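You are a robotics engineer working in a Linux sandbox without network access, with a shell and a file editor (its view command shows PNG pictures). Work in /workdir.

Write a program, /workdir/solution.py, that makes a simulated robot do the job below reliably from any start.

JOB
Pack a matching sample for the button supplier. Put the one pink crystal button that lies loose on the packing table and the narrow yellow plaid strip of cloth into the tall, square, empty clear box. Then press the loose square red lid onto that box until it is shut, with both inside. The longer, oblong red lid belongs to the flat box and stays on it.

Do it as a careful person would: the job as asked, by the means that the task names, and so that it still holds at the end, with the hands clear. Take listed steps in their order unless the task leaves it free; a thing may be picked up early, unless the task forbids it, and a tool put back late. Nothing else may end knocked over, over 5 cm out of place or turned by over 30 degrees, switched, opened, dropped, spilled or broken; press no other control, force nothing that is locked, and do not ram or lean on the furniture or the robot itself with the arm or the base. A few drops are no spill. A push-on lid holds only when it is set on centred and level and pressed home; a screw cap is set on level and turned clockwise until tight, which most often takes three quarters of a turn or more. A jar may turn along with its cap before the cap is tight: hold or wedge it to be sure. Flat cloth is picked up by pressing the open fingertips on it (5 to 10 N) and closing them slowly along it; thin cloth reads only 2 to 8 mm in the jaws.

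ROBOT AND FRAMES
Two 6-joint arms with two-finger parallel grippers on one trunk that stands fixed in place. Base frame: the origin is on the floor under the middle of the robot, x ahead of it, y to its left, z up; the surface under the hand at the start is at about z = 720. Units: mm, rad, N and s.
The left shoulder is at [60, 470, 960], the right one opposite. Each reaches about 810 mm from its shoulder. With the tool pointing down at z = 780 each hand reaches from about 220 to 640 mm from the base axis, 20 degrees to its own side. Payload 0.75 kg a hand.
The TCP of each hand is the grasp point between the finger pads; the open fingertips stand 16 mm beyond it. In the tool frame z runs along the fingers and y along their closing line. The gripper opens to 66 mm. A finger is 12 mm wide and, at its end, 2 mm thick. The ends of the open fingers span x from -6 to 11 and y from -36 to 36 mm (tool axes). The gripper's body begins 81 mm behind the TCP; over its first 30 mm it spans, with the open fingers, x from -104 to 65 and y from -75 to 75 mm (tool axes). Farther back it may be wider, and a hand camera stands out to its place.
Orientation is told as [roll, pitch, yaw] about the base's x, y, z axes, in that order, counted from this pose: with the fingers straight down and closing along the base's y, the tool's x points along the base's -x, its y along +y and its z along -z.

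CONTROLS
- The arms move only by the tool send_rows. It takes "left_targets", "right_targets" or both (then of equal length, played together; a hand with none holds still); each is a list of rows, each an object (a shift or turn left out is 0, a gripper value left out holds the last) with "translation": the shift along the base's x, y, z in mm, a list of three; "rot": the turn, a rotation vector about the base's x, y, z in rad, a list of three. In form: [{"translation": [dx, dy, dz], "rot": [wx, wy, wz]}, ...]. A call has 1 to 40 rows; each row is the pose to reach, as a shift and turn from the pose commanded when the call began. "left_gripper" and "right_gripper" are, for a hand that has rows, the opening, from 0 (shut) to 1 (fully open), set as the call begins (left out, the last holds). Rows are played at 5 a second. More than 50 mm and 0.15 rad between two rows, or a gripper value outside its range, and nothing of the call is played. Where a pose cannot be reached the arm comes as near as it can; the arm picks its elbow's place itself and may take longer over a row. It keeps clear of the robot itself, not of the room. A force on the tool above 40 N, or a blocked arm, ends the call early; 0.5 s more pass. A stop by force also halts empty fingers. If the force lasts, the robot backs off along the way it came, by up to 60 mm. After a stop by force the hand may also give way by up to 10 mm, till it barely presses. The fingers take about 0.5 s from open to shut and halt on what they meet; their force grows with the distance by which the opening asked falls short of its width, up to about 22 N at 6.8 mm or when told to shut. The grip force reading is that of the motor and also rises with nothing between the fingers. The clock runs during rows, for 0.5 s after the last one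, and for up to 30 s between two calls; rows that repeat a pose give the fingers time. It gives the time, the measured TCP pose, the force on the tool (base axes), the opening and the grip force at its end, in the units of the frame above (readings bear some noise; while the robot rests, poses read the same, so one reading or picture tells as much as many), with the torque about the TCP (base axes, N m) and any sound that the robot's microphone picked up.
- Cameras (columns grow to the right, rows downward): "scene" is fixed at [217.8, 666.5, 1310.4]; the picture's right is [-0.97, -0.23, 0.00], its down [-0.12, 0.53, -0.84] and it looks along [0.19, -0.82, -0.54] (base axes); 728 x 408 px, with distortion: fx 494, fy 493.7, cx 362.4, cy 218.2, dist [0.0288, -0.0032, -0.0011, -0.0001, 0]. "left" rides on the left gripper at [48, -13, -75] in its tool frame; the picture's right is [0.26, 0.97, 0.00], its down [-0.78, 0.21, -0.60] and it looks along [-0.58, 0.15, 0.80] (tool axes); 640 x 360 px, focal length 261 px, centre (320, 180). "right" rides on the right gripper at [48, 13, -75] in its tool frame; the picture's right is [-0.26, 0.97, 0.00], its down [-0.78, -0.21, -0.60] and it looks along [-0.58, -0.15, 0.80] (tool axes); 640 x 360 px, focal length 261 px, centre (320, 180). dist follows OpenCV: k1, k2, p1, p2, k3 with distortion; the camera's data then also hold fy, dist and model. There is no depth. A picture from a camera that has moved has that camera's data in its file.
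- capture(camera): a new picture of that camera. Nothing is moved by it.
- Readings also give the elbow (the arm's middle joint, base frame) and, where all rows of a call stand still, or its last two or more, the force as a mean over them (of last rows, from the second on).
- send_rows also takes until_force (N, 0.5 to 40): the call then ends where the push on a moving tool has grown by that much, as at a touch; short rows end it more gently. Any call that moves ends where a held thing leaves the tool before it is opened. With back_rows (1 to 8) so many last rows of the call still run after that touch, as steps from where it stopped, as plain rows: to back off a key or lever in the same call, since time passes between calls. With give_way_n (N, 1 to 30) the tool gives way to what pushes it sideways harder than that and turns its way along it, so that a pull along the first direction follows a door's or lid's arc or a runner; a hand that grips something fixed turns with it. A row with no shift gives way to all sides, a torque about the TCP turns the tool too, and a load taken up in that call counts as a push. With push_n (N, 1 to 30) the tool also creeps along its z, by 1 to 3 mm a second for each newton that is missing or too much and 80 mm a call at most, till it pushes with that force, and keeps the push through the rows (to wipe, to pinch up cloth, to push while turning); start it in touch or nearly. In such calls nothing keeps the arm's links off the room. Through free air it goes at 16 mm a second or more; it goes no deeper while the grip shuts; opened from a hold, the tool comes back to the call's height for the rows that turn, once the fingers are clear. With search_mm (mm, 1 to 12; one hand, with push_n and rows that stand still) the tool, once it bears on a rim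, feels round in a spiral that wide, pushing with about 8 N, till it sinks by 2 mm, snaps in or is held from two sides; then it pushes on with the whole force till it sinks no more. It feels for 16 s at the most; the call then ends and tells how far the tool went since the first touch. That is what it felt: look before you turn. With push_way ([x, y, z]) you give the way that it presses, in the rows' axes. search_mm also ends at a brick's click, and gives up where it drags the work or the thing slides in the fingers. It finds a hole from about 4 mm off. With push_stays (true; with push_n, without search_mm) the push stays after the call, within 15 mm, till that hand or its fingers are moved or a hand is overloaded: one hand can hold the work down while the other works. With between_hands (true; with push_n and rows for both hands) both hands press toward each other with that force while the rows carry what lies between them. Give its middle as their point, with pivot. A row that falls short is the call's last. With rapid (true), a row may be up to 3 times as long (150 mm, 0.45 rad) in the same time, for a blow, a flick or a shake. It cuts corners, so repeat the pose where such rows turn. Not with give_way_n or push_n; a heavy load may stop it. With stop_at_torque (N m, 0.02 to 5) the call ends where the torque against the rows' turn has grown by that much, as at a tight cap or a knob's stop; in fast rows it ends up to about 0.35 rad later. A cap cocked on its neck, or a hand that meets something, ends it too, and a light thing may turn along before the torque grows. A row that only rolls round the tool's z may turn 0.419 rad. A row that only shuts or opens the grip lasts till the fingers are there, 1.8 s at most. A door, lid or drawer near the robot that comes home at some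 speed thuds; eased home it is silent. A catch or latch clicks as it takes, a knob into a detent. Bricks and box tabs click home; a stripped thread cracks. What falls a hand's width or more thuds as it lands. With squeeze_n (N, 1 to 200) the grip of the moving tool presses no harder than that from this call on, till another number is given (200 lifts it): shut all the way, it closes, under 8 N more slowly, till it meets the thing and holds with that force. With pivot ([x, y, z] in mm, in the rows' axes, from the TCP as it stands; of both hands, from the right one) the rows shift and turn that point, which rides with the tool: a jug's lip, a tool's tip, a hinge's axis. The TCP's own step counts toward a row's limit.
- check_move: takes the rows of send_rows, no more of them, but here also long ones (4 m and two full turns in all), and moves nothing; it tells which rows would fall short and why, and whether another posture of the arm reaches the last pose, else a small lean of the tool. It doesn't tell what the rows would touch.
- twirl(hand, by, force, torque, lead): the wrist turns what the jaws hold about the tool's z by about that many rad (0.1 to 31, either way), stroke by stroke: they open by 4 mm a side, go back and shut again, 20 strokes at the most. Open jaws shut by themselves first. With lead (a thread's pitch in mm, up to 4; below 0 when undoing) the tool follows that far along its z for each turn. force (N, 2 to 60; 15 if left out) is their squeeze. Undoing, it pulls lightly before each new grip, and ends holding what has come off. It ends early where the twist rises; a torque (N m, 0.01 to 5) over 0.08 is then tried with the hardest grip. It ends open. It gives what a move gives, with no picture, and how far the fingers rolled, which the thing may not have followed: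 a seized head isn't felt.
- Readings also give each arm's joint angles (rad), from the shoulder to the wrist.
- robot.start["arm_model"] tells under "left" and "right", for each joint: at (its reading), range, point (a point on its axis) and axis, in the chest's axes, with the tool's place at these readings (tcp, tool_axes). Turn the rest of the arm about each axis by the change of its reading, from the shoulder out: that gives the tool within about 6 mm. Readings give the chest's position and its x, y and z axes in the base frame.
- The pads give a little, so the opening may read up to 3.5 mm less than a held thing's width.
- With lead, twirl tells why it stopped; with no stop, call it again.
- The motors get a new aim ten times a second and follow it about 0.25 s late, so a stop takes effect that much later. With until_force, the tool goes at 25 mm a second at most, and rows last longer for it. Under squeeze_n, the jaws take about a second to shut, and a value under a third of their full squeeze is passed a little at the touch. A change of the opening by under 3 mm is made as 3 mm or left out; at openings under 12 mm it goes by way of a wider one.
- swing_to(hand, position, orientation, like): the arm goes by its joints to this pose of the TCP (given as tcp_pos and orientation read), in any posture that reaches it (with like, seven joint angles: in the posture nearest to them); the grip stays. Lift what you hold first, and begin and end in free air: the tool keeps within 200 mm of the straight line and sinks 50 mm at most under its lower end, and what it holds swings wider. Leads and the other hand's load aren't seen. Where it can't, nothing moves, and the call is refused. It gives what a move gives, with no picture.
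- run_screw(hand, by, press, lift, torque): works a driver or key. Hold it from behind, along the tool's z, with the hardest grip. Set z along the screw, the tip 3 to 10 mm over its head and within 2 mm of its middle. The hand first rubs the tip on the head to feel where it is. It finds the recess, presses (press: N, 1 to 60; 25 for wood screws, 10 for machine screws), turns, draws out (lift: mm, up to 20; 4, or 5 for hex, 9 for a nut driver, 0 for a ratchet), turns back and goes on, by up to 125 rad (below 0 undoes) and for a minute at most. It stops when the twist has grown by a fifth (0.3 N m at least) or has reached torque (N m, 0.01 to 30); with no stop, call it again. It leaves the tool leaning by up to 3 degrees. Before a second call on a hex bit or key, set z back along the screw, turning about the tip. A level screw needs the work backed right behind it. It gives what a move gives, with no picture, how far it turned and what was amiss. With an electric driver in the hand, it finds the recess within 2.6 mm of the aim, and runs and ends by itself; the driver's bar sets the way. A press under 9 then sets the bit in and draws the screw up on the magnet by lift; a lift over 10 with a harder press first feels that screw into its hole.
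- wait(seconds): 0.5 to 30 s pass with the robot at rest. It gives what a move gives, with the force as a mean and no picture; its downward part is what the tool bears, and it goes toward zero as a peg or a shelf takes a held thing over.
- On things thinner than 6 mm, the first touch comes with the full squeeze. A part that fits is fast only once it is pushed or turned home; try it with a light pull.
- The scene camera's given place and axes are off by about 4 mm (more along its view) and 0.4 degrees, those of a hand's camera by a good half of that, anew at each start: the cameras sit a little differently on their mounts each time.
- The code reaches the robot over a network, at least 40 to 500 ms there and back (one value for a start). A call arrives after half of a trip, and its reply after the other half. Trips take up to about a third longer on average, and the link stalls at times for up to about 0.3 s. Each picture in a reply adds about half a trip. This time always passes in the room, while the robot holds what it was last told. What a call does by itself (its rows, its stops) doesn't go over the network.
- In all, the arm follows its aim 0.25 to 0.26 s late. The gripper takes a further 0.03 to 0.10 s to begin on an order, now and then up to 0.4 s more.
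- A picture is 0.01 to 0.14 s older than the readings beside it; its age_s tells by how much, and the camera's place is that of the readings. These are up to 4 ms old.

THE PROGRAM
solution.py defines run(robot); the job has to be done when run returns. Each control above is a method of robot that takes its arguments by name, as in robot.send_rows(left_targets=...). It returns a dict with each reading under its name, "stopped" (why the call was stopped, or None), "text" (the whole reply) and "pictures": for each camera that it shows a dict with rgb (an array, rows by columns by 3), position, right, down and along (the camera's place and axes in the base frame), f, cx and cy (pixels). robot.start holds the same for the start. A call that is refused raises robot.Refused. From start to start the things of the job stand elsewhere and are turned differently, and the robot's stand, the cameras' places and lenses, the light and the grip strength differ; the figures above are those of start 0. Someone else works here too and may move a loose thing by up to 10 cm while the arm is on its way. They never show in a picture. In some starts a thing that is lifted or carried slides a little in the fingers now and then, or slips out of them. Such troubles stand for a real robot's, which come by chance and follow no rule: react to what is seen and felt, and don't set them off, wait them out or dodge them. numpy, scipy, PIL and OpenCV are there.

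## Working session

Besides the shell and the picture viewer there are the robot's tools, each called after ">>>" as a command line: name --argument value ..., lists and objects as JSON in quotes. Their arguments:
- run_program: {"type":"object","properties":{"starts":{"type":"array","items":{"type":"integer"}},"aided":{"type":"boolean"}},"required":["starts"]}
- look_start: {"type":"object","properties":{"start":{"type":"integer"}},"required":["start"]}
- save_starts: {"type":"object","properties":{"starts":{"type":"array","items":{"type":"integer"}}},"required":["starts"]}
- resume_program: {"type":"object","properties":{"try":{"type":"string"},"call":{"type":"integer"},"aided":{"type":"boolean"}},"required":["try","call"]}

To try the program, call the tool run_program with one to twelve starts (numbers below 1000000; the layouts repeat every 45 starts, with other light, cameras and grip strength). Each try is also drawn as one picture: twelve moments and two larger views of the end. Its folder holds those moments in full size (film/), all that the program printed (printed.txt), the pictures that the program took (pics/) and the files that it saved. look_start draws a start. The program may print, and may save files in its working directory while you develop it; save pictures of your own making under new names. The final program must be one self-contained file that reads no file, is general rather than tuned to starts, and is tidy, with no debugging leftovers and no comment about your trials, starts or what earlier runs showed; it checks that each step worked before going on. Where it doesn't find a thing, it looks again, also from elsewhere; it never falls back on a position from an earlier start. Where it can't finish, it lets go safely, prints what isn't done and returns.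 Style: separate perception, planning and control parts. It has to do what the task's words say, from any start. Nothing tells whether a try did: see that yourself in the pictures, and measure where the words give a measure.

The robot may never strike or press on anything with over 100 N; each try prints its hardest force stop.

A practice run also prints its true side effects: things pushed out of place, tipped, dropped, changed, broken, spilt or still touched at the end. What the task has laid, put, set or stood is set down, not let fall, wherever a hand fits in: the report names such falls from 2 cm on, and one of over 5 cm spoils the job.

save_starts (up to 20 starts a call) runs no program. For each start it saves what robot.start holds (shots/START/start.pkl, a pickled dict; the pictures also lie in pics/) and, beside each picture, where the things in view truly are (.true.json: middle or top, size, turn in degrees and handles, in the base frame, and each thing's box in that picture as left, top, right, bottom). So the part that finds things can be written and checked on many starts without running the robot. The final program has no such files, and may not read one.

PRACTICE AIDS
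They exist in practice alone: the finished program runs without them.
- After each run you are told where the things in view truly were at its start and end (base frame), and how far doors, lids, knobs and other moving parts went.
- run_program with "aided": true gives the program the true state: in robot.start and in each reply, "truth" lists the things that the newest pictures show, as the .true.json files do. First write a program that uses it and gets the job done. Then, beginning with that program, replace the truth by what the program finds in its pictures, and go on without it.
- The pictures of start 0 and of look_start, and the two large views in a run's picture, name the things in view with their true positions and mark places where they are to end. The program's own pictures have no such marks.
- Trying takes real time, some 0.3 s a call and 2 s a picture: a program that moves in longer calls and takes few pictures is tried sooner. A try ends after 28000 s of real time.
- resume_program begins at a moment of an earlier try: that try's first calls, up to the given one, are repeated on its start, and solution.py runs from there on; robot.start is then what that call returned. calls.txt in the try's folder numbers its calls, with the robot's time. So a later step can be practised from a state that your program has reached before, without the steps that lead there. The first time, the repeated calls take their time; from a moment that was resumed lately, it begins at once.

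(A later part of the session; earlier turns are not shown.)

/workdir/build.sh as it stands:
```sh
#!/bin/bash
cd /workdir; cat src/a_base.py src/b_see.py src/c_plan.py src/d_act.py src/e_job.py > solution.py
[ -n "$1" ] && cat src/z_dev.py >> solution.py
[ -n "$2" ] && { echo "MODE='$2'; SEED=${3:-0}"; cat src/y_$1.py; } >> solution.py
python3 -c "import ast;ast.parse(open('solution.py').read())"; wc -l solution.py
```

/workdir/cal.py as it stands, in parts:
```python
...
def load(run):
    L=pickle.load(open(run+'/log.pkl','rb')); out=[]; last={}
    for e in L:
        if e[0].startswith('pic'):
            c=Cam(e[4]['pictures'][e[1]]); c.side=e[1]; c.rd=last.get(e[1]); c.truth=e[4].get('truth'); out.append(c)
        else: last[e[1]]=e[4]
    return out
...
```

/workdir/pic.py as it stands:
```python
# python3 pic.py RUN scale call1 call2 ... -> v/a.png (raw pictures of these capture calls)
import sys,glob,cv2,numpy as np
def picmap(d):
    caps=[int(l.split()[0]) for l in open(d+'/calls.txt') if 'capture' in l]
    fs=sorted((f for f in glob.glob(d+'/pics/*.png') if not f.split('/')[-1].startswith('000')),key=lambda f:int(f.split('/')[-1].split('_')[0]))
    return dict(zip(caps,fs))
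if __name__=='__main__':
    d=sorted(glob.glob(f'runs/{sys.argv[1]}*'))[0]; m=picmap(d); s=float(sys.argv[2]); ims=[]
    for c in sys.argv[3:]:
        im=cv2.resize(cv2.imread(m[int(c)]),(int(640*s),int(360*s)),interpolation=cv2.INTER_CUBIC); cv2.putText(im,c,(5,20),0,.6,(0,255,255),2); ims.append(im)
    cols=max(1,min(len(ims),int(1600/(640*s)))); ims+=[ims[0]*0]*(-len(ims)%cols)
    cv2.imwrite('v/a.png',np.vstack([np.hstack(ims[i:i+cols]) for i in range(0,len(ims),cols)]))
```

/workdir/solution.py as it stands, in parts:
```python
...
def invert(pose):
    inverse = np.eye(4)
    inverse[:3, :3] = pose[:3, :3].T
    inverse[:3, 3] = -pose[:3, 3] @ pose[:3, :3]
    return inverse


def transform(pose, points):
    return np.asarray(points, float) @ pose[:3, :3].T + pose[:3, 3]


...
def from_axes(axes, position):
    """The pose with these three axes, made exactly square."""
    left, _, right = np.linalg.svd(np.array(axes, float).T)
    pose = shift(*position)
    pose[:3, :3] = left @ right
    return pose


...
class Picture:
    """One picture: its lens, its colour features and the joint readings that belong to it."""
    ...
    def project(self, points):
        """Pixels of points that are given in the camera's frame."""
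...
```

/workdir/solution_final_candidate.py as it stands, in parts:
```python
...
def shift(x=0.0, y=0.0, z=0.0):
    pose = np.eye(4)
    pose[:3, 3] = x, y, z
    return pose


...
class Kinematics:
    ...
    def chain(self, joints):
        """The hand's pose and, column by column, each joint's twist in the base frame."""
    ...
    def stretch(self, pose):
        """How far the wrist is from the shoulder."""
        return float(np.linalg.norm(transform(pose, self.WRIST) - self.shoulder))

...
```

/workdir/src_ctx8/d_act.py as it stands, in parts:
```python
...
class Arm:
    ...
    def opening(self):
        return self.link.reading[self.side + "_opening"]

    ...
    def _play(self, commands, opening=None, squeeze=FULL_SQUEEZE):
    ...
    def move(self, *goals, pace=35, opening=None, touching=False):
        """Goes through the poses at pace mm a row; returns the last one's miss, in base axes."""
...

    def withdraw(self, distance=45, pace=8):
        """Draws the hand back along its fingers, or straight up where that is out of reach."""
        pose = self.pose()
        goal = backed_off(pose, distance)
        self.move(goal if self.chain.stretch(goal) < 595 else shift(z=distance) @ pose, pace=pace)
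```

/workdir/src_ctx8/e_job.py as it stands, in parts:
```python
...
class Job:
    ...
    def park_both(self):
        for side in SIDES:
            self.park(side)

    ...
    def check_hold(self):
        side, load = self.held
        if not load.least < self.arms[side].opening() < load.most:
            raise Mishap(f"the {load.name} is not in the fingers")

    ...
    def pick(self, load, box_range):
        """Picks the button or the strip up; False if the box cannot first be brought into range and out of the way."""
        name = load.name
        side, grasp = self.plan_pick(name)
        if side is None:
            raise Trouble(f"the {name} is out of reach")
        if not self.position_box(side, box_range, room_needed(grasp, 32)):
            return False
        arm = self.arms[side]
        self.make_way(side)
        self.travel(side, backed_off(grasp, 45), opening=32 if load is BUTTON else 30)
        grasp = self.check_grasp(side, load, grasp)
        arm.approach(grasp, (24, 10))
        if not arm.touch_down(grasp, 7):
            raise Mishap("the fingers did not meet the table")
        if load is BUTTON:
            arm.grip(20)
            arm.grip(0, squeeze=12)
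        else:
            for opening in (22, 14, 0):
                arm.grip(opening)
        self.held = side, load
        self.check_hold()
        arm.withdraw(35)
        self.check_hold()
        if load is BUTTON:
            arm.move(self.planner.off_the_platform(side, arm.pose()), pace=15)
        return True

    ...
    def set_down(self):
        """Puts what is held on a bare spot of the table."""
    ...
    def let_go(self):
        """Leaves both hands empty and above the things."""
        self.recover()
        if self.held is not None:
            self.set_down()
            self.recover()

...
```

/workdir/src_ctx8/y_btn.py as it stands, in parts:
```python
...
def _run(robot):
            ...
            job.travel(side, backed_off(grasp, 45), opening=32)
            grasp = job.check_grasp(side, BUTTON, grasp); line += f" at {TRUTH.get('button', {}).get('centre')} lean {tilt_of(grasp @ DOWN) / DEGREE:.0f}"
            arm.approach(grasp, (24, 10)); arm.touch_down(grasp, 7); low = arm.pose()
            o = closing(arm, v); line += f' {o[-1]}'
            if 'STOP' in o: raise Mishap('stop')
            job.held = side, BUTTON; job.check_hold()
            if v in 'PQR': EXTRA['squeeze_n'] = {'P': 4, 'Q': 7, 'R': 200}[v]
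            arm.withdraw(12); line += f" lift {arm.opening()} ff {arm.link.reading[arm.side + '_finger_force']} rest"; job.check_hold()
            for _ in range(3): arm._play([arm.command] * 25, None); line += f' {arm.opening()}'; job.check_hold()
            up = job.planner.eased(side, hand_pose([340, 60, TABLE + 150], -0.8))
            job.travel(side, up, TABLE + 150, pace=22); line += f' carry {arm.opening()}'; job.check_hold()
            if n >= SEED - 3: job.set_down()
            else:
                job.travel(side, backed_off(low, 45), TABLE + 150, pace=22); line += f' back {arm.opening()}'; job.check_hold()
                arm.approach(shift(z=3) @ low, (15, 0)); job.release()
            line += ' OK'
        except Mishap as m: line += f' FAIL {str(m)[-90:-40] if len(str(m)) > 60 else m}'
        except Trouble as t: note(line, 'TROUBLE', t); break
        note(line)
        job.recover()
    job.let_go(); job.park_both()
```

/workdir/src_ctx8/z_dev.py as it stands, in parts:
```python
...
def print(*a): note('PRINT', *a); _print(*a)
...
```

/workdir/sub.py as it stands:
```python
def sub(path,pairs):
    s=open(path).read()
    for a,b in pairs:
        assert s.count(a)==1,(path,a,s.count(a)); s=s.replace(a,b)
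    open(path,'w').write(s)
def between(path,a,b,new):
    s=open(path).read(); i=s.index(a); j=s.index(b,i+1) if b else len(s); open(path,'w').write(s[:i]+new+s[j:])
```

View /workdir/v/a.png

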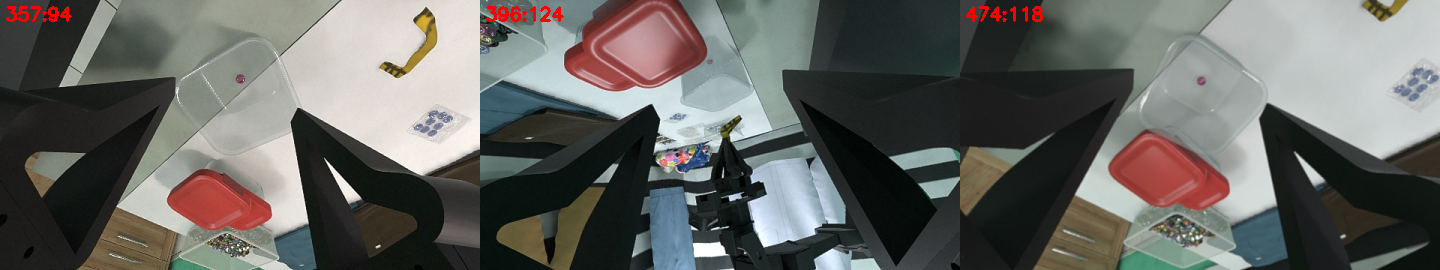

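```bash
cd /workdir; python3 - <<'E'
from sub import *
sub('src/y_btn.py',[("            for _ in range(3): arm._play([arm.command] * 25, None); line += f' {arm.opening()}'; job.check_hold()\n",""),
("if n >= SEED - 3: job.set_down()","if n == SEED - 1: job.set_down()"),
("    job.let_go(); job.park_both()","    job.let_go()")])
E
./build.sh btn ARC 15
```

```text
2139 solution.py
```

>>> run_program --starts '[70,88,331,55,487,474,383,370]' --aided true

```text
start 70: the program ran to its end; ended at 493 s after 384 calls; force stops 2, the hardest at 40 N; side effects: none; picture: runs/051_start70/film.png
truly, at the start (base frame, mm): crystal button middle [307.0, 193.0, 723.0], turned 44.0 degrees; tall lidded box middle [494.0, 102.0, 766.0], turned -52.0 degrees; plaid strip middle [426.0, 247.0, 721.0], its own corners [[383.0, 273.0, 721.0], [416.0, 204.0, 724.0], [451.0, 218.0, 721.0], [445.0, 254.0, 721.0]], 100% lying open; lid middle [397.0, -130.0, 791.0], turned -90.0 degrees; lid middle [440.0, -120.0, 779.0], turned 0.0 degrees; flat button box middle [440.0, -120.0, 750.0], turned 0.0 degrees; lilac crystal button middle [553.0, 237.0, 723.0], turned -6.0 degrees; lilac crystal button middle [564.0, 211.0, 723.0], turned 26.0 degrees; lilac crystal button middle [566.0, 230.0, 723.0], turned 4.0 degrees; lilac crystal button middle [567.0, 246.0, 723.0], turned -76.0 degrees; lilac crystal button middle [578.0, 218.0, 723.0], turned 86.0 degrees; small zip bag middle [584.0, 237.0, 724.0], its own corners [[532.0, 246.0, 725.0], [556.0, 192.0, 725.0], [637.0, 227.0, 722.0], [612.0, 282.0, 721.0]], 100% lying open; lilac crystal button middle [581.0, 251.0, 723.0], turned -36.0 degrees; lilac crystal button middle [586.0, 237.0, 723.0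], turned -86.0 degrees; lilac crystal button middle [595.0, 225.0, 723.0], turned -28.0 degrees; lilac crystal button middle [484.0, 424.0, 729.0], turned 42.0 degrees
truly, at the end (base frame, mm): crystal button middle [370.0, 35.0, 723.0], turned 4.0 degrees; tall lidded box middle [494.0, 102.0, 766.0], turned -52.0 degrees; plaid strip middle [426.0, 247.0, 721.0], its own corners [[383.0, 273.0, 721.0], [416.0, 204.0, 724.0], [451.0, 218.0, 721.0], [445.0, 254.0, 721.0]], 100% lying open; lid middle [397.0, -130.0, 791.0], turned -90.0 degrees; lid middle [440.0, -120.0, 779.0], turned 0.0 degrees; flat button box middle [440.0, -120.0, 750.0], turned 0.0 degrees; lilac crystal button middle [564.0, 211.0, 723.0], turned 26.0 degrees; lilac crystal button middle [553.0, 237.0, 723.0], turned -6.0 degrees; lilac crystal button middle [566.0, 230.0, 723.0], turned 4.0 degrees; lilac crystal button middle [578.0, 218.0, 723.0], turned 86.0 degrees; lilac crystal button middle [567.0, 246.0, 723.0], turned -76.0 degrees; small zip bag middle [584.0, 237.0, 724.0], its own corners [[532.0, 246.0, 725.0], [556.0, 192.0, 725.0], [637.0, 227.0, 722.0], [612.0, 282.0, 721.0]], 100% lying open; lilac crystal button middle [595.0, 225.0, 723.0], turned -28.0 degrees; lilac crystal button middle [586.0, 237.0, 723.0], turned -86.0 degrees; lilac crystal button middle [581.0, 251.0, 723.0], turned -36.0 degrees; square tub middle [590.0, -280.0, 754.0], turned -90.0 degrees

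start 88: the program ran to its end; ended at 645 s after 382 calls; force stops 0; side effects: none; picture: runs/051_start88/film.png
truly, at the start (base frame, mm): crystal button middle [284.0, 166.0, 723.0], turned -10.0 degrees; tall lidded box middle [546.0, 66.0, 766.0], turned -8.0 degrees; plaid strip middle [476.0, 247.0, 721.0], its own corners [[433.0, 273.0, 721.0], [466.0, 204.0, 724.0], [501.0, 218.0, 721.0], [495.0, 254.0, 721.0]], 100% lying open; lid middle [447.0, -130.0, 791.0], turned -90.0 degrees; lid middle [490.0, -120.0, 779.0], turned 0.0 degrees; flat button box middle [490.0, -120.0, 750.0], turned 0.0 degrees; square tub middle [640.0, -280.0, 754.0], turned -90.0 degrees
truly, at the end (base frame, mm): crystal button middle [324.0, 220.0, 723.0], turned 20.0 degrees; tall lidded box middle [546.0, 66.0, 766.0], turned -8.0 degrees; plaid strip middle [476.0, 247.0, 721.0], its own corners [[433.0, 273.0, 721.0], [466.0, 204.0, 724.0], [501.0, 218.0, 721.0], [495.0, 254.0, 721.0]], 100% lying open; lilac crystal button middle [603.0, 237.0, 723.0], turned -6.0 degrees; lilac crystal button middle [614.0, 211.0, 723.0], turned 26.0 degrees; lilac crystal button middle [534.0, 424.0, 729.0], turned 42.0 degrees; lilac crystal button middle [616.0, 230.0, 723.0], turned 4.0 degrees; lilac crystal button middle [525.0, 434.0, 728.0], turned 84.0 degrees; lilac crystal button middle [617.0, 246.0, 723.0], turned -76.0 degrees; lilac crystal button middle [548.0, 426.0, 732.0], turned -13.0 degrees; lilac crystal button middle [524.0, 449.0, 728.0], turned 55.0 degrees; lilac crystal button middle [628.0, 218.0, 723.0], turned 86.0 degrees; lilac crystal button middle [539.0, 437.0, 729.0], turned -66.0 degrees; lilac crystal button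 middle [631.0, 251.0, 723.0], turned -36.0 degrees; small zip bag middle [634.0, 237.0, 724.0], its own corners [[582.0, 246.0, 725.0], [606.0, 192.0, 725.0], [687.0, 227.0, 722.0], [662.0, 282.0, 721.0]], 100% lying open; lilac crystal button middle [636.0, 237.0, 723.0], turned -86.0 degrees

start 331: the program ran to its end; ended at 222 s after 146 calls; force stops 0; side effects: lidded tub was pushed out of place; picture: runs/051_start331/film.png
truly, at the start (base frame, mm): crystal button middle [351.0, 173.0, 723.0], turned -169.0 degrees; tall lidded box middle [346.0, 56.0, 766.0], turned -146.0 degrees; plaid strip middle [426.0, 247.0, 721.0], its own corners [[383.0, 273.0, 721.0], [416.0, 204.0, 724.0], [451.0, 218.0, 721.0], [445.0, 254.0, 721.0]], 100% lying open; lid middle [397.0, -130.0, 791.0], turned -90.0 degrees; lid middle [440.0, -120.0, 779.0], turned 0.0 degrees; flat button box middle [440.0, -120.0, 750.0], turned 0.0 degrees; lilac crystal button middle [553.0, 237.0, 723.0], turned -6.0 degrees; lilac crystal button middle [564.0, 211.0, 723.0], turned 26.0 degrees; lilac crystal button middle [566.0, 230.0, 723.0], turned 4.0 degrees; lilac crystal button middle [567.0, 246.0, 723.0], turned -76.0 degrees
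truly, at the end (base frame, mm): crystal button middle [334.0, -62.0, 727.0], turned 151.0 degrees; tall lidded box middle [313.0, -29.0, 766.0], turned -146.0 degrees; plaid strip middle [426.0, 247.0, 721.0], its own corners [[383.0, 273.0, 721.0], [416.0, 204.0, 724.0], [451.0, 218.0, 721.0], [445.0, 254.0, 721.0]], 100% lying open; lid middle [397.0, -130.0, 791.0], turned -90.0 degrees; lid middle [440.0, -120.0, 779.0], turned 0.0 degrees; lilac crystal button middle [553.0, 237.0, 723.0], turned -6.0 degrees; lilac crystal button middle [564.0, 211.0, 723.0], turned 26.0 degrees; flat button box middle [440.0, -120.0, 750.0], turned 0.0 degrees; lilac crystal button middle [566.0, 230.0, 723.0], turned 4.0 degrees; lilac crystal button middle [567.0, 246.0, 723.0], turned -76.0 degrees; lilac crystal button middle [578.0, 218.0, 723.0], turned 86.0 degrees; small zip bag middle [584.0, 237.0, 724.0], its own corners [[532.0, 246.0, 725.0], [556.0, 192.0, 725.0], [637.0, 227.0, 722.0], [612.0, 282.0, 721.0]], 100% lying open; lilac crystal button middle [581.0, 251.0, 723.0], turned -36.0 degrees; lilac crystal button middle [586.0, 237.0, 723.0], turned -86.0 degrees; lilac crystal button middle [595.0, 225.0, 723.0], turned -28.0 degrees; lilac crystal button middle [484.0, 424.0, 729.0], turned 42.0 degrees
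Traceback (most recent call last):
  File "solution.py", line 2079, in run
    try: _run(Spy(robot))
         ~~~~^^^^^^^^^^^^
  File "solution.py", line 2117, in _run
    job.seek('button'); side, grasp = job.plan_pick('button'); arm = job.arms[side]
                                                                     ~~~~~~~~^^^^^^
KeyError: None

start 55: the program ran to its end; ended at 797 s after 461 calls; force stops 0; side effects: lidded tub was pushed out of place; picture: runs/051_start55/film.png
truly, at the start (base frame, mm): crystal button middle [339.0, 354.0, 723.0], turned -159.0 degrees; tall lidded box middle [372.0, 72.0, 766.0], turned 99.0 degrees; plaid strip middle [426.0, 297.0, 721.0], its own corners [[383.0, 323.0, 721.0], [416.0, 254.0, 724.0], [451.0, 268.0, 721.0], [445.0, 304.0, 721.0]], 100% lying open; lid middle [397.0, -80.0, 791.0], turned -90.0 degrees; lid middle [440.0, -70.0, 779.0], turned 0.0 degrees; flat button box middle [440.0, -70.0, 750.0], turned 0.0 degrees; lilac crystal button middle [552.0, 287.0, 723.0], turned -6.0 degrees; lilac crystal button middle [564.0, 262.0, 723.0], turned 26.0 degrees; lilac crystal button middle [566.0, 280.0, 723.0], turned 5.0 degrees; lilac crystal button middle [567.0, 297.0, 723.0], turned -76.0 degrees; square tub middle [590.0, -230.0, 754.0], turned -90.0 degrees; lilac crystal button middle [578.0, 268.0, 723.0], turned 86.0 degrees; small zip bag middle [584.0, 287.0, 724.0], its own corners [[532.0, 296.0, 725.0], [556.0, 242.0, 725.0], [637.0, 278.0, 722.0], [612.0, 332.0, 721.0]], 100% lying open; lilac crystal button middle [581.0, 301.0, 723.0], turned -36.0 degrees; lilac crystal button middle [586.0, 287.0, 723.0], turned -86.0 degrees; lilac crystal button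 middle [595.0, 275.0, 723.0], turned -28.0 degrees
truly, at the end (base frame, mm): crystal button middle [291.0, 132.0, 727.0], turned 86.0 degrees; tall lidded box middle [309.0, 172.0, 766.0], turned 100.0 degrees; plaid strip middle [426.0, 297.0, 721.0], its own corners [[383.0, 323.0, 721.0], [416.0, 254.0, 724.0], [451.0, 268.0, 721.0], [445.0, 304.0, 721.0]], 100% lying open; lid middle [440.0, -70.0, 779.0], turned 0.0 degrees; lid middle [397.0, -80.0, 791.0], turned -90.0 degrees; flat button box middle [440.0, -70.0, 750.0], turned 0.0 degrees; lilac crystal button middle [564.0, 262.0, 723.0], turned 26.0 degrees; lilac crystal button middle [578.0, 268.0, 723.0], turned 86.0 degrees; lilac crystal button middle [552.0, 287.0, 723.0], turned -6.0 degrees; lilac crystal button middle [566.0, 280.0, 723.0], turned 5.0 degrees; lilac crystal button middle [595.0, 275.0, 723.0], turned -28.0 degrees; lilac crystal button middle [567.0, 297.0, 723.0], turned -76.0 degrees; small zip bag middle [584.0, 287.0, 724.0], its own corners [[532.0, 296.0, 725.0], [556.0, 242.0, 725.0], [637.0, 278.0, 722.0], [612.0, 332.0, 721.0]], 100% lying open; lilac crystal button middle [586.0, 287.0, 723.0], turned -86.0 degrees; lilac crystal button middle [581.0, 301.0, 723.0], turned -36.0 degrees; square tub middle [590.0, -230.0, 754.0], turned -90.0 degrees

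start 487: the program ran to its end; ended at 284 s after 164 calls; force stops 0; side effects: none; picture: runs/051_start487/film.png
truly, at the start (base frame, mm): crystal button middle [507.0, 239.0, 723.0], turned 141.0 degrees; tall lidded box middle [569.0, 83.0, 766.0], turned -120.0 degrees; plaid strip middle [478.0, 245.0, 721.0], its own corners [[435.0, 272.0, 721.0], [467.0, 202.0, 723.0], [503.0, 216.0, 723.0], [497.0, 253.0, 721.0]], 100% lying open; lid middle [447.0, -130.0, 791.0], turned -90.0 degrees; lid middle [490.0, -120.0, 779.0], turned 0.0 degrees; flat button box middle [490.0, -120.0, 750.0], turned 0.0 degrees; lilac crystal button middle [603.0, 237.0, 723.0], turned -6.0 degrees; lilac crystal button middle [614.0, 211.0, 723.0], turned 26.0 degrees; lilac crystal button middle [616.0, 230.0, 723.0], turned 4.0 degrees; lilac crystal button middle [617.0, 246.0, 723.0], turned -76.0 degrees; lilac crystal button middle [628.0, 218.0, 723.0], turned 86.0 degrees; small zip bag middle [634.0, 237.0, 724.0], its own corners [[582.0, 246.0, 725.0], [606.0, 192.0, 725.0], [687.0, 227.0, 722.0], [662.0, 282.0, 721.0]], 100% lying open; lilac crystal button middle [636.0, 237.0, 723.0], turned -86.0 degrees; lilac crystal button middle [631.0, 251.0, 723.0], turned -36.0 degrees; lilac crystal button middle [645.0, 225.0, 723.0], turned -28.0 degrees
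truly, at the end (base frame, mm): crystal button middle [490.0, 217.0, 728.0], turned -180.0 degrees; tall lidded box middle [569.0, 83.0, 766.0], turned -120.0 degrees; plaid strip middle [478.0, 241.0, 721.0], its own corners [[434.0, 267.0, 721.0], [466.0, 201.0, 724.0], [502.0, 214.0, 721.0], [497.0, 249.0, 721.0]], 100% lying open; lilac crystal button middle [603.0, 237.0, 723.0], turned -6.0 degrees; lilac crystal button middle [617.0, 246.0, 723.0], turned -76.0 degrees; lilac crystal button middle [616.0, 230.0, 723.0], turned 4.0 degrees; lilac crystal button middle [614.0, 211.0, 723.0], turned 26.0 degrees; lilac crystal button middle [631.0, 251.0, 723.0], turned -36.0 degrees; small zip bag middle [634.0, 237.0, 724.0], its own corners [[582.0, 246.0, 725.0], [606.0, 192.0, 725.0], [687.0, 227.0, 722.0], [662.0, 282.0, 721.0]], 100% lying open; lilac crystal button middle [628.0, 218.0, 723.0], turned 86.0 degrees; lilac crystal button middle [636.0, 237.0, 723.0], turned -86.0 degrees; lilac crystal button middle [645.0, 225.0, 723.0], turned -28.0 degrees; lilac crystal button middle [534.0, 424.0, 729.0], turned 42.0 degrees; lilac crystal button middle [548.0, 426.0, 732.0], turned -13.0 degrees; lilac crystal button middle [525.0, 434.0, 728.0], turned 84.0 degrees; narrow zip bag of seven lilac buttons middle [554.0, 438.0, 735.0], its own corners [[507.0, 461.0, 730.0], [510.0, 409.0, 729.0], [603.0, 414.0, 738.0], [599.0, 467.0, 739.0]], 100% lying open

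start 474: the program ran to its end; ended at 672 s after 405 calls; force stops 0; side effects: none; picture: runs/051_start474/film.png
truly, at the start (base frame, mm): crystal button middle [287.0, 251.0, 723.0], turned -25.0 degrees; tall lidded box middle [490.0, 94.0, 766.0], turned -76.0 degrees; plaid strip middle [426.0, 247.0, 721.0], its own corners [[383.0, 273.0, 721.0], [416.0, 204.0, 724.0], [451.0, 218.0, 721.0], [445.0, 254.0, 721.0]], 100% lying open; lid middle [397.0, -130.0, 791.0], turned -90.0 degrees; lid middle [440.0, -120.0, 779.0], turned 0.0 degrees; flat button box middle [440.0, -120.0, 750.0], turned 0.0 degrees; square tub middle [590.0, -280.0, 754.0], turned -90.0 degrees; lilac crystal button middle [552.0, 237.0, 723.0], turned -6.0 degrees; lilac crystal button middle [564.0, 212.0, 723.0], turned 26.0 degrees; lilac crystal button middle [566.0, 230.0, 723.0], turned 5.0 degrees; lilac crystal button middle [567.0, 247.0, 723.0], turned -76.0 degrees; lilac crystal button middle [578.0, 218.0, 723.0], turned 86.0 degrees; small zip bag middle [584.0, 237.0, 724.0], its own corners [[532.0, 246.0, 725.0], [556.0, 192.0, 725.0], [637.0, 228.0, 722.0], [612.0, 282.0, 721.0]], 100% lying open; lilac crystal button middle [581.0, 251.0, 723.0], turned -36.0 degrees; lilac crystal button middle [586.0, 237.0, 723.0], turned -86.0 degrees; lilac crystal button middle [595.0, 225.0, 723.0], turned -28.0 degrees
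truly, at the end (base frame, mm): crystal button middle [298.0, 217.0, 723.0], turned -45.0 degrees; tall lidded box middle [490.0, 94.0, 766.0], turned -76.0 degrees; plaid strip middle [426.0, 247.0, 721.0], its own corners [[383.0, 273.0, 721.0], [416.0, 204.0, 724.0], [451.0, 218.0, 721.0], [445.0, 254.0, 721.0]], 100% lying open; lilac crystal button middle [552.0, 237.0, 723.0], turned -6.0 degrees; lilac crystal button middle [564.0, 212.0, 723.0], turned 26.0 degrees; lilac crystal button middle [566.0, 230.0, 723.0], turned 5.0 degrees; lilac crystal button middle [567.0, 247.0, 723.0], turned -76.0 degrees; lilac crystal button middle [484.0, 424.0, 729.0], turned 42.0 degrees; lilac crystal button middle [578.0, 218.0, 723.0], turned 86.0 degrees; lilac crystal button middle [475.0, 434.0, 728.0], turned 84.0 degrees; lilac crystal button middle [581.0, 251.0, 723.0], turned -36.0 degrees; small zip bag middle [584.0, 237.0, 724.0], its own corners [[532.0, 246.0, 725.0], [556.0, 192.0, 725.0], [637.0, 228.0, 722.0], [612.0, 282.0, 721.0]], 100% lying open; lilac crystal button middle [498.0, 426.0, 732.0], turned -13.0 degrees; lilac crystal button middle [586.0, 237.0, 723.0], turned -86.0 degrees; lilac crystal button middle [489.0, 437.0, 729.0], turned -66.0 degrees; lilac crystal button middle [474.0, 449.0, 728.0], turned 55.0 degrees

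start 383: the program ran to its end; ended at 635 s after 408 calls; force stops 0; side effects: none; picture: runs/051_start383/film.png
truly, at the start (base frame, mm): crystal button middle [398.0, 230.0, 723.0], turned -18.0 degrees; tall lidded box middle [434.0, 4.0, 766.0], turned -132.0 degrees; plaid strip middle [476.0, 197.0, 721.0], its own corners [[433.0, 223.0, 721.0], [466.0, 154.0, 724.0], [501.0, 168.0, 721.0], [495.0, 204.0, 721.0]], 100% lying open; lid middle [447.0, -180.0, 791.0], turned -90.0 degrees; lid middle [490.0, -170.0, 779.0], turned 0.0 degrees; flat button box middle [490.0, -170.0, 750.0], turned 0.0 degrees; lilac crystal button middle [603.0, 187.0, 723.0], turned -6.0 degrees; lilac crystal button middle [614.0, 161.0, 723.0], turned 26.0 degrees; lilac crystal button middle [616.0, 180.0, 723.0], turned 4.0 degrees; lilac crystal button middle [617.0, 196.0, 723.0], turned -76.0 degrees; lilac crystal button middle [628.0, 168.0, 723.0], turned 86.0 degrees; small zip bag middle [634.0, 187.0, 724.0], its own corners [[582.0, 196.0, 725.0], [606.0, 142.0, 725.0], [687.0, 177.0, 722.0], [662.0, 232.0, 721.0]], 100% lying open; lilac crystal button middle [631.0, 201.0, 723.0], turned -36.0 degrees; lilac crystal button middle [636.0, 187.0, 723.0], turned -86.0 degrees; lilac crystal button middle [645.0, 175.0, 723.0], turned -28.0 degrees
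truly, at the end (base frame, mm): crystal button middle [342.0, 222.0, 723.0], turned -45.0 degrees; tall lidded box middle [434.0, 4.0, 766.0], turned -132.0 degrees; plaid strip middle [476.0, 197.0, 721.0], its own corners [[433.0, 223.0, 721.0], [466.0, 154.0, 724.0], [501.0, 168.0, 721.0], [495.0, 204.0, 721.0]], 100% lying open; lilac crystal button middle [603.0, 187.0, 723.0], turned -6.0 degrees; lilac crystal button middle [617.0, 196.0, 723.0], turned -76.0 degrees; lilac crystal button middle [616.0, 180.0, 723.0], turned 4.0 degrees; lilac crystal button middle [614.0, 161.0, 723.0], turned 26.0 degrees; lilac crystal button middle [631.0, 201.0, 723.0], turned -36.0 degrees; lilac crystal button middle [628.0, 168.0, 723.0], turned 86.0 degrees; small zip bag middle [634.0, 187.0, 724.0], its own corners [[582.0, 196.0, 725.0], [606.0, 142.0, 725.0], [687.0, 177.0, 722.0], [662.0, 232.0, 721.0]], 100% lying open; lilac crystal button middle [636.0, 187.0, 723.0], turned -86.0 degrees; lilac crystal button middle [645.0, 175.0, 723.0], turned -28.0 degrees; lid middle [447.0, -180.0, 791.0], turned -90.0 degrees; lid middle [490.0, -170.0, 779.0], turned 0.0 degrees; flat button box middle [490.0, -170.0, 750.0], turned 0.0 degrees; square tub middle [640.0, -330.0, 754.0], turned -90.0 degrees

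start 370: the program ran to its end; ended at 524 s after 340 calls; force stops 1, the hardest at 40 N; side effects: none; picture: runs/051_start370/film.png
truly, at the start (base frame, mm): crystal button middle [339.0, 354.0, 723.0], turned -159.0 degrees; tall lidded box middle [372.0, 72.0, 766.0], turned 99.0 degrees; plaid strip middle [426.0, 297.0, 721.0], its own corners [[383.0, 323.0, 721.0], [416.0, 254.0, 724.0], [451.0, 268.0, 721.0], [445.0, 304.0, 721.0]], 100% lying open; lid middle [397.0, -80.0, 791.0], turned -90.0 degrees; lid middle [440.0, -70.0, 779.0], turned 0.0 degrees; flat button box middle [440.0, -70.0, 750.0], turned 0.0 degrees; lilac crystal button middle [552.0, 287.0, 723.0], turned -6.0 degrees; lilac crystal button middle [564.0, 262.0, 723.0], turned 26.0 degrees; lilac crystal button middle [566.0, 280.0, 723.0], turned 5.0 degrees; lilac crystal button middle [567.0, 297.0, 723.0], turned -76.0 degrees; lilac crystal button middle [578.0, 268.0, 723.0], turned 86.0 degrees; small zip bag middle [584.0, 287.0, 724.0], its own corners [[532.0, 296.0, 725.0], [556.0, 242.0, 725.0], [637.0, 278.0, 722.0], [612.0, 332.0, 721.0]], 100% lying open; lilac crystal button middle [581.0, 301.0, 723.0], turned -36.0 degrees; lilac crystal button middle [586.0, 287.0, 723.0], turned -86.0 degrees; lilac crystal button middle [595.0, 275.0, 723.0], turned -28.0 degrees; lilac crystal button middle [484.0, 474.0, 729.0], turned 42.0 degrees
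truly, at the end (base frame, mm): crystal button middle [400.0, 473.0, 723.0], turned -50.0 degrees; tall lidded box middle [372.0, 72.0, 766.0], turned 99.0 degrees; plaid strip middle [426.0, 297.0, 721.0], its own corners [[383.0, 323.0, 721.0], [416.0, 254.0, 724.0], [451.0, 268.0, 721.0], [445.0, 304.0, 721.0]], 100% lying open; lilac crystal button middle [552.0, 287.0, 723.0], turned -6.0 degrees; lilac crystal button middle [564.0, 262.0, 723.0], turned 26.0 degrees; lilac crystal button middle [566.0, 280.0, 723.0], turned 5.0 degrees; lilac crystal button middle [578.0, 268.0, 723.0], turned 86.0 degrees; lilac crystal button middle [567.0, 297.0, 723.0], turned -76.0 degrees; small zip bag middle [584.0, 287.0, 724.0], its own corners [[532.0, 296.0, 725.0], [556.0, 242.0, 725.0], [637.0, 278.0, 722.0], [612.0, 332.0, 721.0]], 100% lying open; lilac crystal button middle [586.0, 287.0, 723.0], turned -86.0 degrees; lilac crystal button middle [581.0, 301.0, 723.0], turned -36.0 degrees; lilac crystal button middle [595.0, 275.0, 723.0], turned -28.0 degrees; narrow zip bag middle [581.0, 425.0, 722.0], its own corners [[541.0, 455.0, 721.0], [537.0, 401.0, 722.0], [617.0, 395.0, 723.0], [621.0, 450.0, 721.0]], 100% lying open; lilac crystal button middle [498.0, 476.0, 732.0], turned -13.0 degrees; lilac crystal button middle [484.0, 474.0, 729.0], turned 42.0 degrees; narrow zip bag of seven lilac buttons middle [504.0, 488.0, 735.0], its own corners [[457.0, 511.0, 730.0], [460.0, 459.0, 729.0], [553.0, 464.0, 738.0], [549.0, 517.0, 739.0]], 100% lying open
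```

```bash
cd /workdir; ./build.sh; for f in runs/051*/events.txt; do echo "$(dirname $f | cut -c6-): $(grep BTN $f | awk '{v=$2; r=($NF=="OK")?"ok":(($0~/left the tool|held/)?"SLIP":"fail"); printf "%s:%s ", v, r}')"; done; cat runs/051*/events.txt | grep BTN | awk '{v=$2; r=($NF=="OK")?"ok":(($0~/left the tool|held/)?"SLIP":"fail"); n[v" "r]++} END{for(k in n) print k, n[k]}' | sort
```

```text
2026 solution.py
051_start331: A:SLIP R:ok C:SLIP A:fail R:fail 
051_start370: A:ok R:ok C:ok A:fail R:ok C:ok A:SLIP R:ok C:SLIP A:ok R:SLIP C:SLIP A:fail 
051_start383: A:ok R:ok C:ok A:ok R:ok C:SLIP A:ok R:ok C:ok A:ok R:ok C:SLIP A:ok R:ok C:ok 
051_start474: A:ok R:ok C:ok A:ok R:ok C:SLIP A:ok R:ok C:ok A:ok R:ok C:SLIP A:ok R:ok C:ok 
051_start487: A:ok R:ok C:SLIP A:ok R:fail 
051_start55: A:ok R:ok C:SLIP A:fail R:fail C:fail A:fail R:fail C:fail A:fail R:fail C:fail A:fail R:fail C:fail 
051_start70: A:ok R:ok C:SLIP A:ok R:ok C:ok A:ok R:ok C:ok A:ok R:ok C:ok A:fail R:fail C:SLIP 
051_start88: A:ok R:ok C:ok A:ok R:ok C:ok A:ok R:ok C:SLIP A:SLIP R:ok C:ok A:fail R:ok C:ok 
A SLIP 3
A fail 9
A ok 22
C SLIP 12
C fail 4
C ok 15
R SLIP 1
R fail 7
R ok 25
```

```bash
cd /workdir; for s in 70 88 370 487; do echo "== $s"; grep BTN runs/051_start$s/events.txt | grep -v ' OK$' | grep -v 'left the tool' | cut -c1-170; done; echo; grep BTN runs/051_start55/events.txt | sed -n 4,6p | cut -c1-170; tail -12 runs/051_start487/events.txt | cut -c1-200
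```

```text
== 70
BTN A at [358.0, 36.0, 723.0] lean 0 STOP FAIL stop
BTN R at [361.0, 35.0, 723.0] lean 0 STOP FAIL stop
== 88
BTN A at [321.0, 147.0, 723.0] lean 0 (1.7, 7.5, 12.9) FAIL the button is not in the fingers
== 370
BTN A at [337.0, 353.0, 723.0] lean 0 STOP FAIL stop
BTN A TROUBLE the button was not found
== 487
BTN R TROUBLE the button was not found

BTN A FAIL the button is no longer where it was
BTN R FAIL the button is no longer where it was
BTN C FAIL the button is no longer where it was
  sight button left None [490.0, 217.0, 728.0]
  mv #159 l [ 290.  400. 1000.] miss [ 4.7 -0.1 16.7] op 65.5 F [10.6, -4.7, 2.6] str 355 
  mv #160 r [ 454.  -174.6 1016.4] miss [-0.4  1.6 -7.8] op 66.0 F [-14.4, -12.4, -6.6] str 541 
  see #161 right lid:1.00/0.38/0 obl:1.00/1.00/0 box:0.91/0.36/0 box[569.9  83.6 720.1] y60 t0.1 T[569.0, 83.0, 766.0] y-120.0 t0 lid[ 447.4 -130.5  789.7] y-0 t7.0 T[447.0, -130.0, 791.0] y-90.0 t7
  sight button right None [490.0, 217.0, 728.0]
  mv #162 r [ 290. -400. 1000.] miss [-1.7 -0.6  3.6] op 66.0 F [10.9, 5.0, 2.1] str 355 
  mv #163 l [ 482.1  257.3 1032.1] miss [-0.3  2.  -9.4] op 65.5 F [-17.7, 10.8, -8.9] str 558 
  see #164 left lid:- obl:- box:1.00/0.69/0 box[569.9  83.6 720.1] y60 t0.1 T[569.0, 83.0, 766.0] y-120.0 t0
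  sight button left None [490.0, 217.0, 728.0]
BTN R TROUBLE the button was not found
== recover #164 t=283.6
cpu 5.932929687000001
```

```bash
cd /workdir; python3 - <<'E'
from pic import picmap
import cv2,numpy as np,json,pickle
import solution as S
ims=[]
for s,tgt in ((487,[490,217,728]),(370,[400,473,723])):
    d=f'runs/051_start{s}'; m=picmap(d); n=0
    for c in sorted(m,reverse=True):
        f=m[c]; cam=f.split('_')[-1][:-4]
        if cam=='scene': continue
        j=json.load(open(f[:-4]+'.json')); j['rgb']=cv2.imread(f)[...,::-1].copy()
        p=S.Picture(cam,j,None,np.ones(3)*200); pose=S.from_axes([j['right'],j['down'],j['along']],j['position'])
        x,y=p.project(S.transform(S.invert(pose),tgt)).astype(int)
        if 60<x<580 and 40<y<200 and n<4:
            im=cv2.copyMakeBorder(cv2.imread(f),60,60,60,60,0)[y:y+120,x:x+120]; im=cv2.resize(im,(300,300),interpolation=cv2.INTER_CUBIC); cv2.putText(im,f'{s}:{c}',(5,20),0,.6,(0,0,255),2); ims.append(im); n+=1
        if c<max(m)-45: break
    ims+=[np.zeros((300,300,3),np.uint8)]*(4-n)
cv2.imwrite('v/a.png',np.vstack([np.hstack(ims[:4]),np.hstack(ims[4:])]))
E
```

```text
(no output)
```

View /workdir/v/a.png

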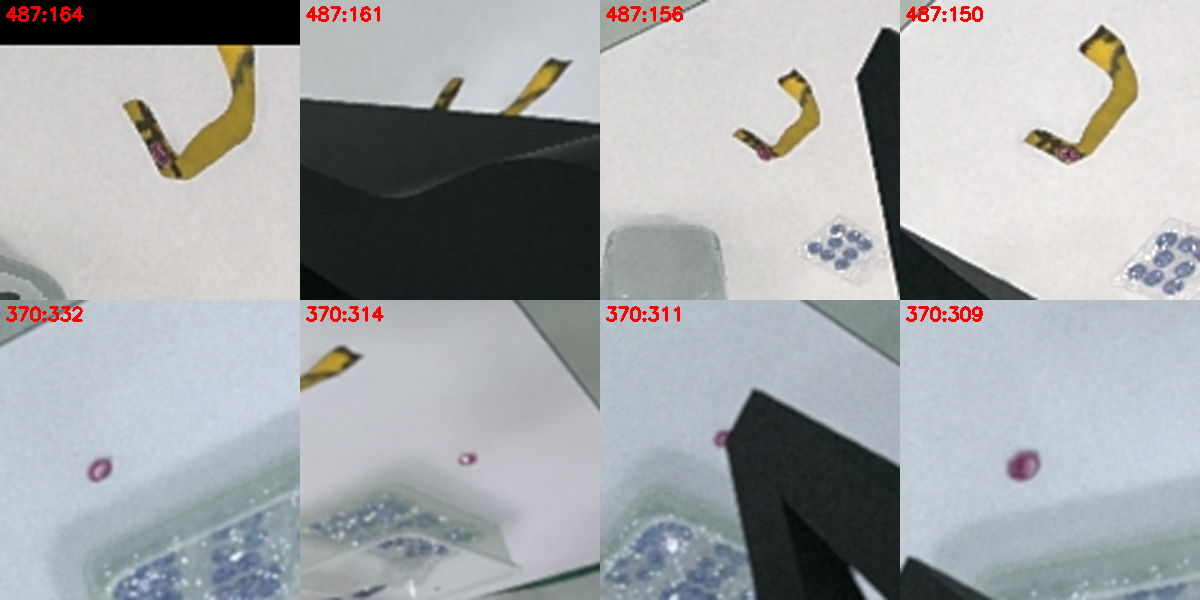

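```bash
cd /workdir; python3 - <<'E'
from sub import *
sub('src/d_act.py',[("def withdraw(self, distance=45, pace=8):","def withdraw(self, distance=45, pace=8, opening=None):"),
("        self.move(goal if self.chain.stretch(goal) < 595 else shift(z=distance) @ pose, pace=pace)",
 "        self.move(goal if self.chain.stretch(goal) < 595 else shift(z=distance) @ pose, pace=pace, opening=opening)")])
sub('src/e_job.py',[("        arm.withdraw(35)\n","        arm.withdraw(35, opening=0)  # lifts with the full squeeze\n")])
E
./build.sh; awk 'length>120' solution.py | wc -l; diff solution.py solution_final_candidate.py; ./build.sh dev
```

```text
2026 solution.py
0
1316c1316
<     def withdraw(self, distance=45, pace=8, opening=None):
---
>     def withdraw(self, distance=45, pace=8):
1320c1320
<         self.move(goal if self.chain.stretch(goal) < 595 else shift(z=distance) @ pose, pace=pace, opening=opening)
---
>         self.move(goal if self.chain.stretch(goal) < 595 else shift(z=distance) @ pose, pace=pace)
1726c1726
<         arm.withdraw(35, opening=0)  # lifts with the full squeeze
---
>         arm.withdraw(35)
2084 solution.py
```

>>> run_program --starts '[487,331]' --aided true

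```text
start 487: the program ran to its end; ended at 326 s after 193 calls; force stops 0; side effects: none; picture: runs/052_start487/film.png
truly, at the start (base frame, mm): crystal button middle [507.0, 239.0, 723.0], turned 141.0 degrees; tall lidded box middle [569.0, 83.0, 766.0], turned -120.0 degrees; plaid strip middle [478.0, 245.0, 721.0], its own corners [[435.0, 272.0, 721.0], [467.0, 202.0, 723.0], [503.0, 216.0, 723.0], [497.0, 253.0, 721.0]], 100% lying open; lid middle [447.0, -130.0, 791.0], turned -90.0 degrees; lid middle [490.0, -120.0, 779.0], turned 0.0 degrees; flat button box middle [490.0, -120.0, 750.0], turned 0.0 degrees; lilac crystal button middle [603.0, 237.0, 723.0], turned -6.0 degrees; lilac crystal button middle [614.0, 211.0, 723.0], turned 26.0 degrees; lilac crystal button middle [616.0, 230.0, 723.0], turned 4.0 degrees; lilac crystal button middle [617.0, 246.0, 723.0], turned -76.0 degrees; lilac crystal button middle [628.0, 218.0, 723.0], turned 86.0 degrees; small zip bag middle [634.0, 237.0, 724.0], its own corners [[582.0, 246.0, 725.0], [606.0, 192.0, 725.0], [687.0, 227.0, 722.0], [662.0, 282.0, 721.0]], 100% lying open; lilac crystal button middle [636.0, 237.0, 723.0], turned -86.0 degrees; lilac crystal button middle [631.0, 251.0, 723.0], turned -36.0 degrees; lilac crystal button middle [645.0, 225.0, 723.0], turned -28.0 degrees
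truly, at the end (base frame, mm): tall lidded box middle [568.0, 78.0, 766.0], turned -120.0 degrees; lilac crystal button middle [525.0, 434.0, 728.0], turned 84.0 degrees; lilac crystal button middle [524.0, 449.0, 728.0], turned 55.0 degrees; lilac crystal button middle [534.0, 424.0, 729.0], turned 42.0 degrees; crystal button middle [523.0, 484.0, 727.0], turned -24.0 degrees; lilac crystal button middle [539.0, 437.0, 729.0], turned -66.0 degrees; lilac crystal button middle [538.0, 450.0, 730.0], turned 84.0 degrees; lilac crystal button middle [548.0, 426.0, 732.0], turned -13.0 degrees; crystal button middle [524.0, 499.0, 727.0], turned -37.0 degrees; narrow zip bag of seven lilac buttons middle [554.0, 438.0, 735.0], its own corners [[507.0, 461.0, 730.0], [510.0, 409.0, 729.0], [603.0, 414.0, 738.0], [599.0, 467.0, 739.0]], 100% lying open; lilac crystal button middle [551.0, 445.0, 732.0], turned -43.0 degrees; crystal button middle [541.0, 484.0, 727.0], turned 5.0 degrees; lilac crystal button middle [551.0, 480.0, 733.0], turned -53.0 degrees; lilac crystal button middle [522.0, 534.0, 728.0], turned -72.0 degrees; crystal button middle [538.0, 501.0, 727.0], turned -80.0 degrees; lilac crystal button middle [557.0, 432.0, 727.0], turned -59.0 degrees
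Trying again: the box is no longer where it was.
Done: the box is packed and shut.

start 331: the program ran to its end; ended at 314 s after 192 calls; force stops 0; side effects: none; picture: runs/052_start331/film.png
truly, at the start (base frame, mm): crystal button middle [351.0, 173.0, 723.0], turned -169.0 degrees; tall lidded box middle [346.0, 56.0, 766.0], turned -146.0 degrees; plaid strip middle [426.0, 247.0, 721.0], its own corners [[383.0, 273.0, 721.0], [416.0, 204.0, 724.0], [451.0, 218.0, 721.0], [445.0, 254.0, 721.0]], 100% lying open; lid middle [397.0, -130.0, 791.0], turned -90.0 degrees; lid middle [440.0, -120.0, 779.0], turned 0.0 degrees; flat button box middle [440.0, -120.0, 750.0], turned 0.0 degrees; lilac crystal button middle [553.0, 237.0, 723.0], turned -6.0 degrees; lilac crystal button middle [564.0, 211.0, 723.0], turned 26.0 degrees; lilac crystal button middle [566.0, 230.0, 723.0], turned 4.0 degrees; lilac crystal button middle [567.0, 246.0, 723.0], turned -76.0 degrees
truly, at the end (base frame, mm): tall lidded box middle [349.0, 54.0, 766.0], turned -145.0 degrees; lilac crystal button middle [475.0, 434.0, 728.0], turned 84.0 degrees; lilac crystal button middle [474.0, 449.0, 728.0], turned 55.0 degrees; lilac crystal button middle [484.0, 424.0, 729.0], turned 42.0 degrees; lilac crystal button middle [489.0, 437.0, 729.0], turned -66.0 degrees; lilac crystal button middle [488.0, 450.0, 730.0], turned 84.0 degrees; crystal button middle [473.0, 484.0, 727.0], turned -24.0 degrees; lilac crystal button middle [498.0, 426.0, 732.0], turned -13.0 degrees; narrow zip bag of seven lilac buttons middle [504.0, 438.0, 735.0], its own corners [[457.0, 461.0, 730.0], [460.0, 409.0, 729.0], [553.0, 414.0, 738.0], [549.0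, 467.0, 739.0]], 100% lying open; lilac crystal button middle [501.0, 445.0, 732.0], turned -43.0 degrees; crystal button middle [474.0, 499.0, 727.0], turned -37.0 degrees; lilac crystal button middle [501.0, 480.0, 733.0], turned -53.0 degrees; crystal button middle [491.0, 484.0, 727.0], turned 5.0 degrees; lilac crystal button middle [507.0, 432.0, 727.0], turned -59.0 degrees; narrow zip bag of eight lilac buttons middle [500.0, 492.0, 734.0], its own corners [[547.0, 468.0, 728.0], [544.0, 521.0, 729.0], [452.0, 516.0, 738.0], [455.0, 463.0, 737.0]], 100% lying open; lilac crystal button middle [499.0, 494.0, 733.0], turned -33.0 degrees
Done: the box is packed and shut.
```

```bash
cd /workdir; ./build.sh; md5sum solution.py; python3 chk.py '052*' | cut -c1-200; python3 - <<'E'
import pickle,glob
for d in sorted(glob.glob('runs/052*')):
    L=pickle.load(open(d+'/log.pkl','rb'))
    i=next(i for i,x in enumerate(L) if x[0]=='send' and x[1].get('squeeze_n')==12)
    print(d,[(x[2]['left_opening'],x[2]['left_finger_force']) for x in L[i:i+4] if x[0]=='send'])
E
```

```text
2026 solution.py
d68fe0d03298a555c783d4c881033a9c  solution.py
052_start331 {'btn': '9/z727', 'strip': '45/z726'} lid z 811.0 t 0 off 0 snaps 1 box moved 4 1
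052_start487 {'btn': '1/z727', 'strip': '38/z726'} lid z 811.0 t 0 off 0 snaps 1 box moved 5 0
runs/052_start331 [(12.7, 10.6), (12.0, 31.9), (12.0, 32.4), (12.0, 32.2)]
runs/052_start487 [(13.0, 11.6), (12.5, 25.0), (12.5, 25.2), (12.5, 24.9)]
```

```bash
cd /workdir; md5sum solution.py; grep -c -E "Spy|TRUTH|pickle" solution.py; cp solution.py solution_final_candidate.py; rm -rf src_ctx8; cp -r src src_ctx8
```

```text
d68fe0d03298a555c783d4c881033a9c  solution.py
0
```

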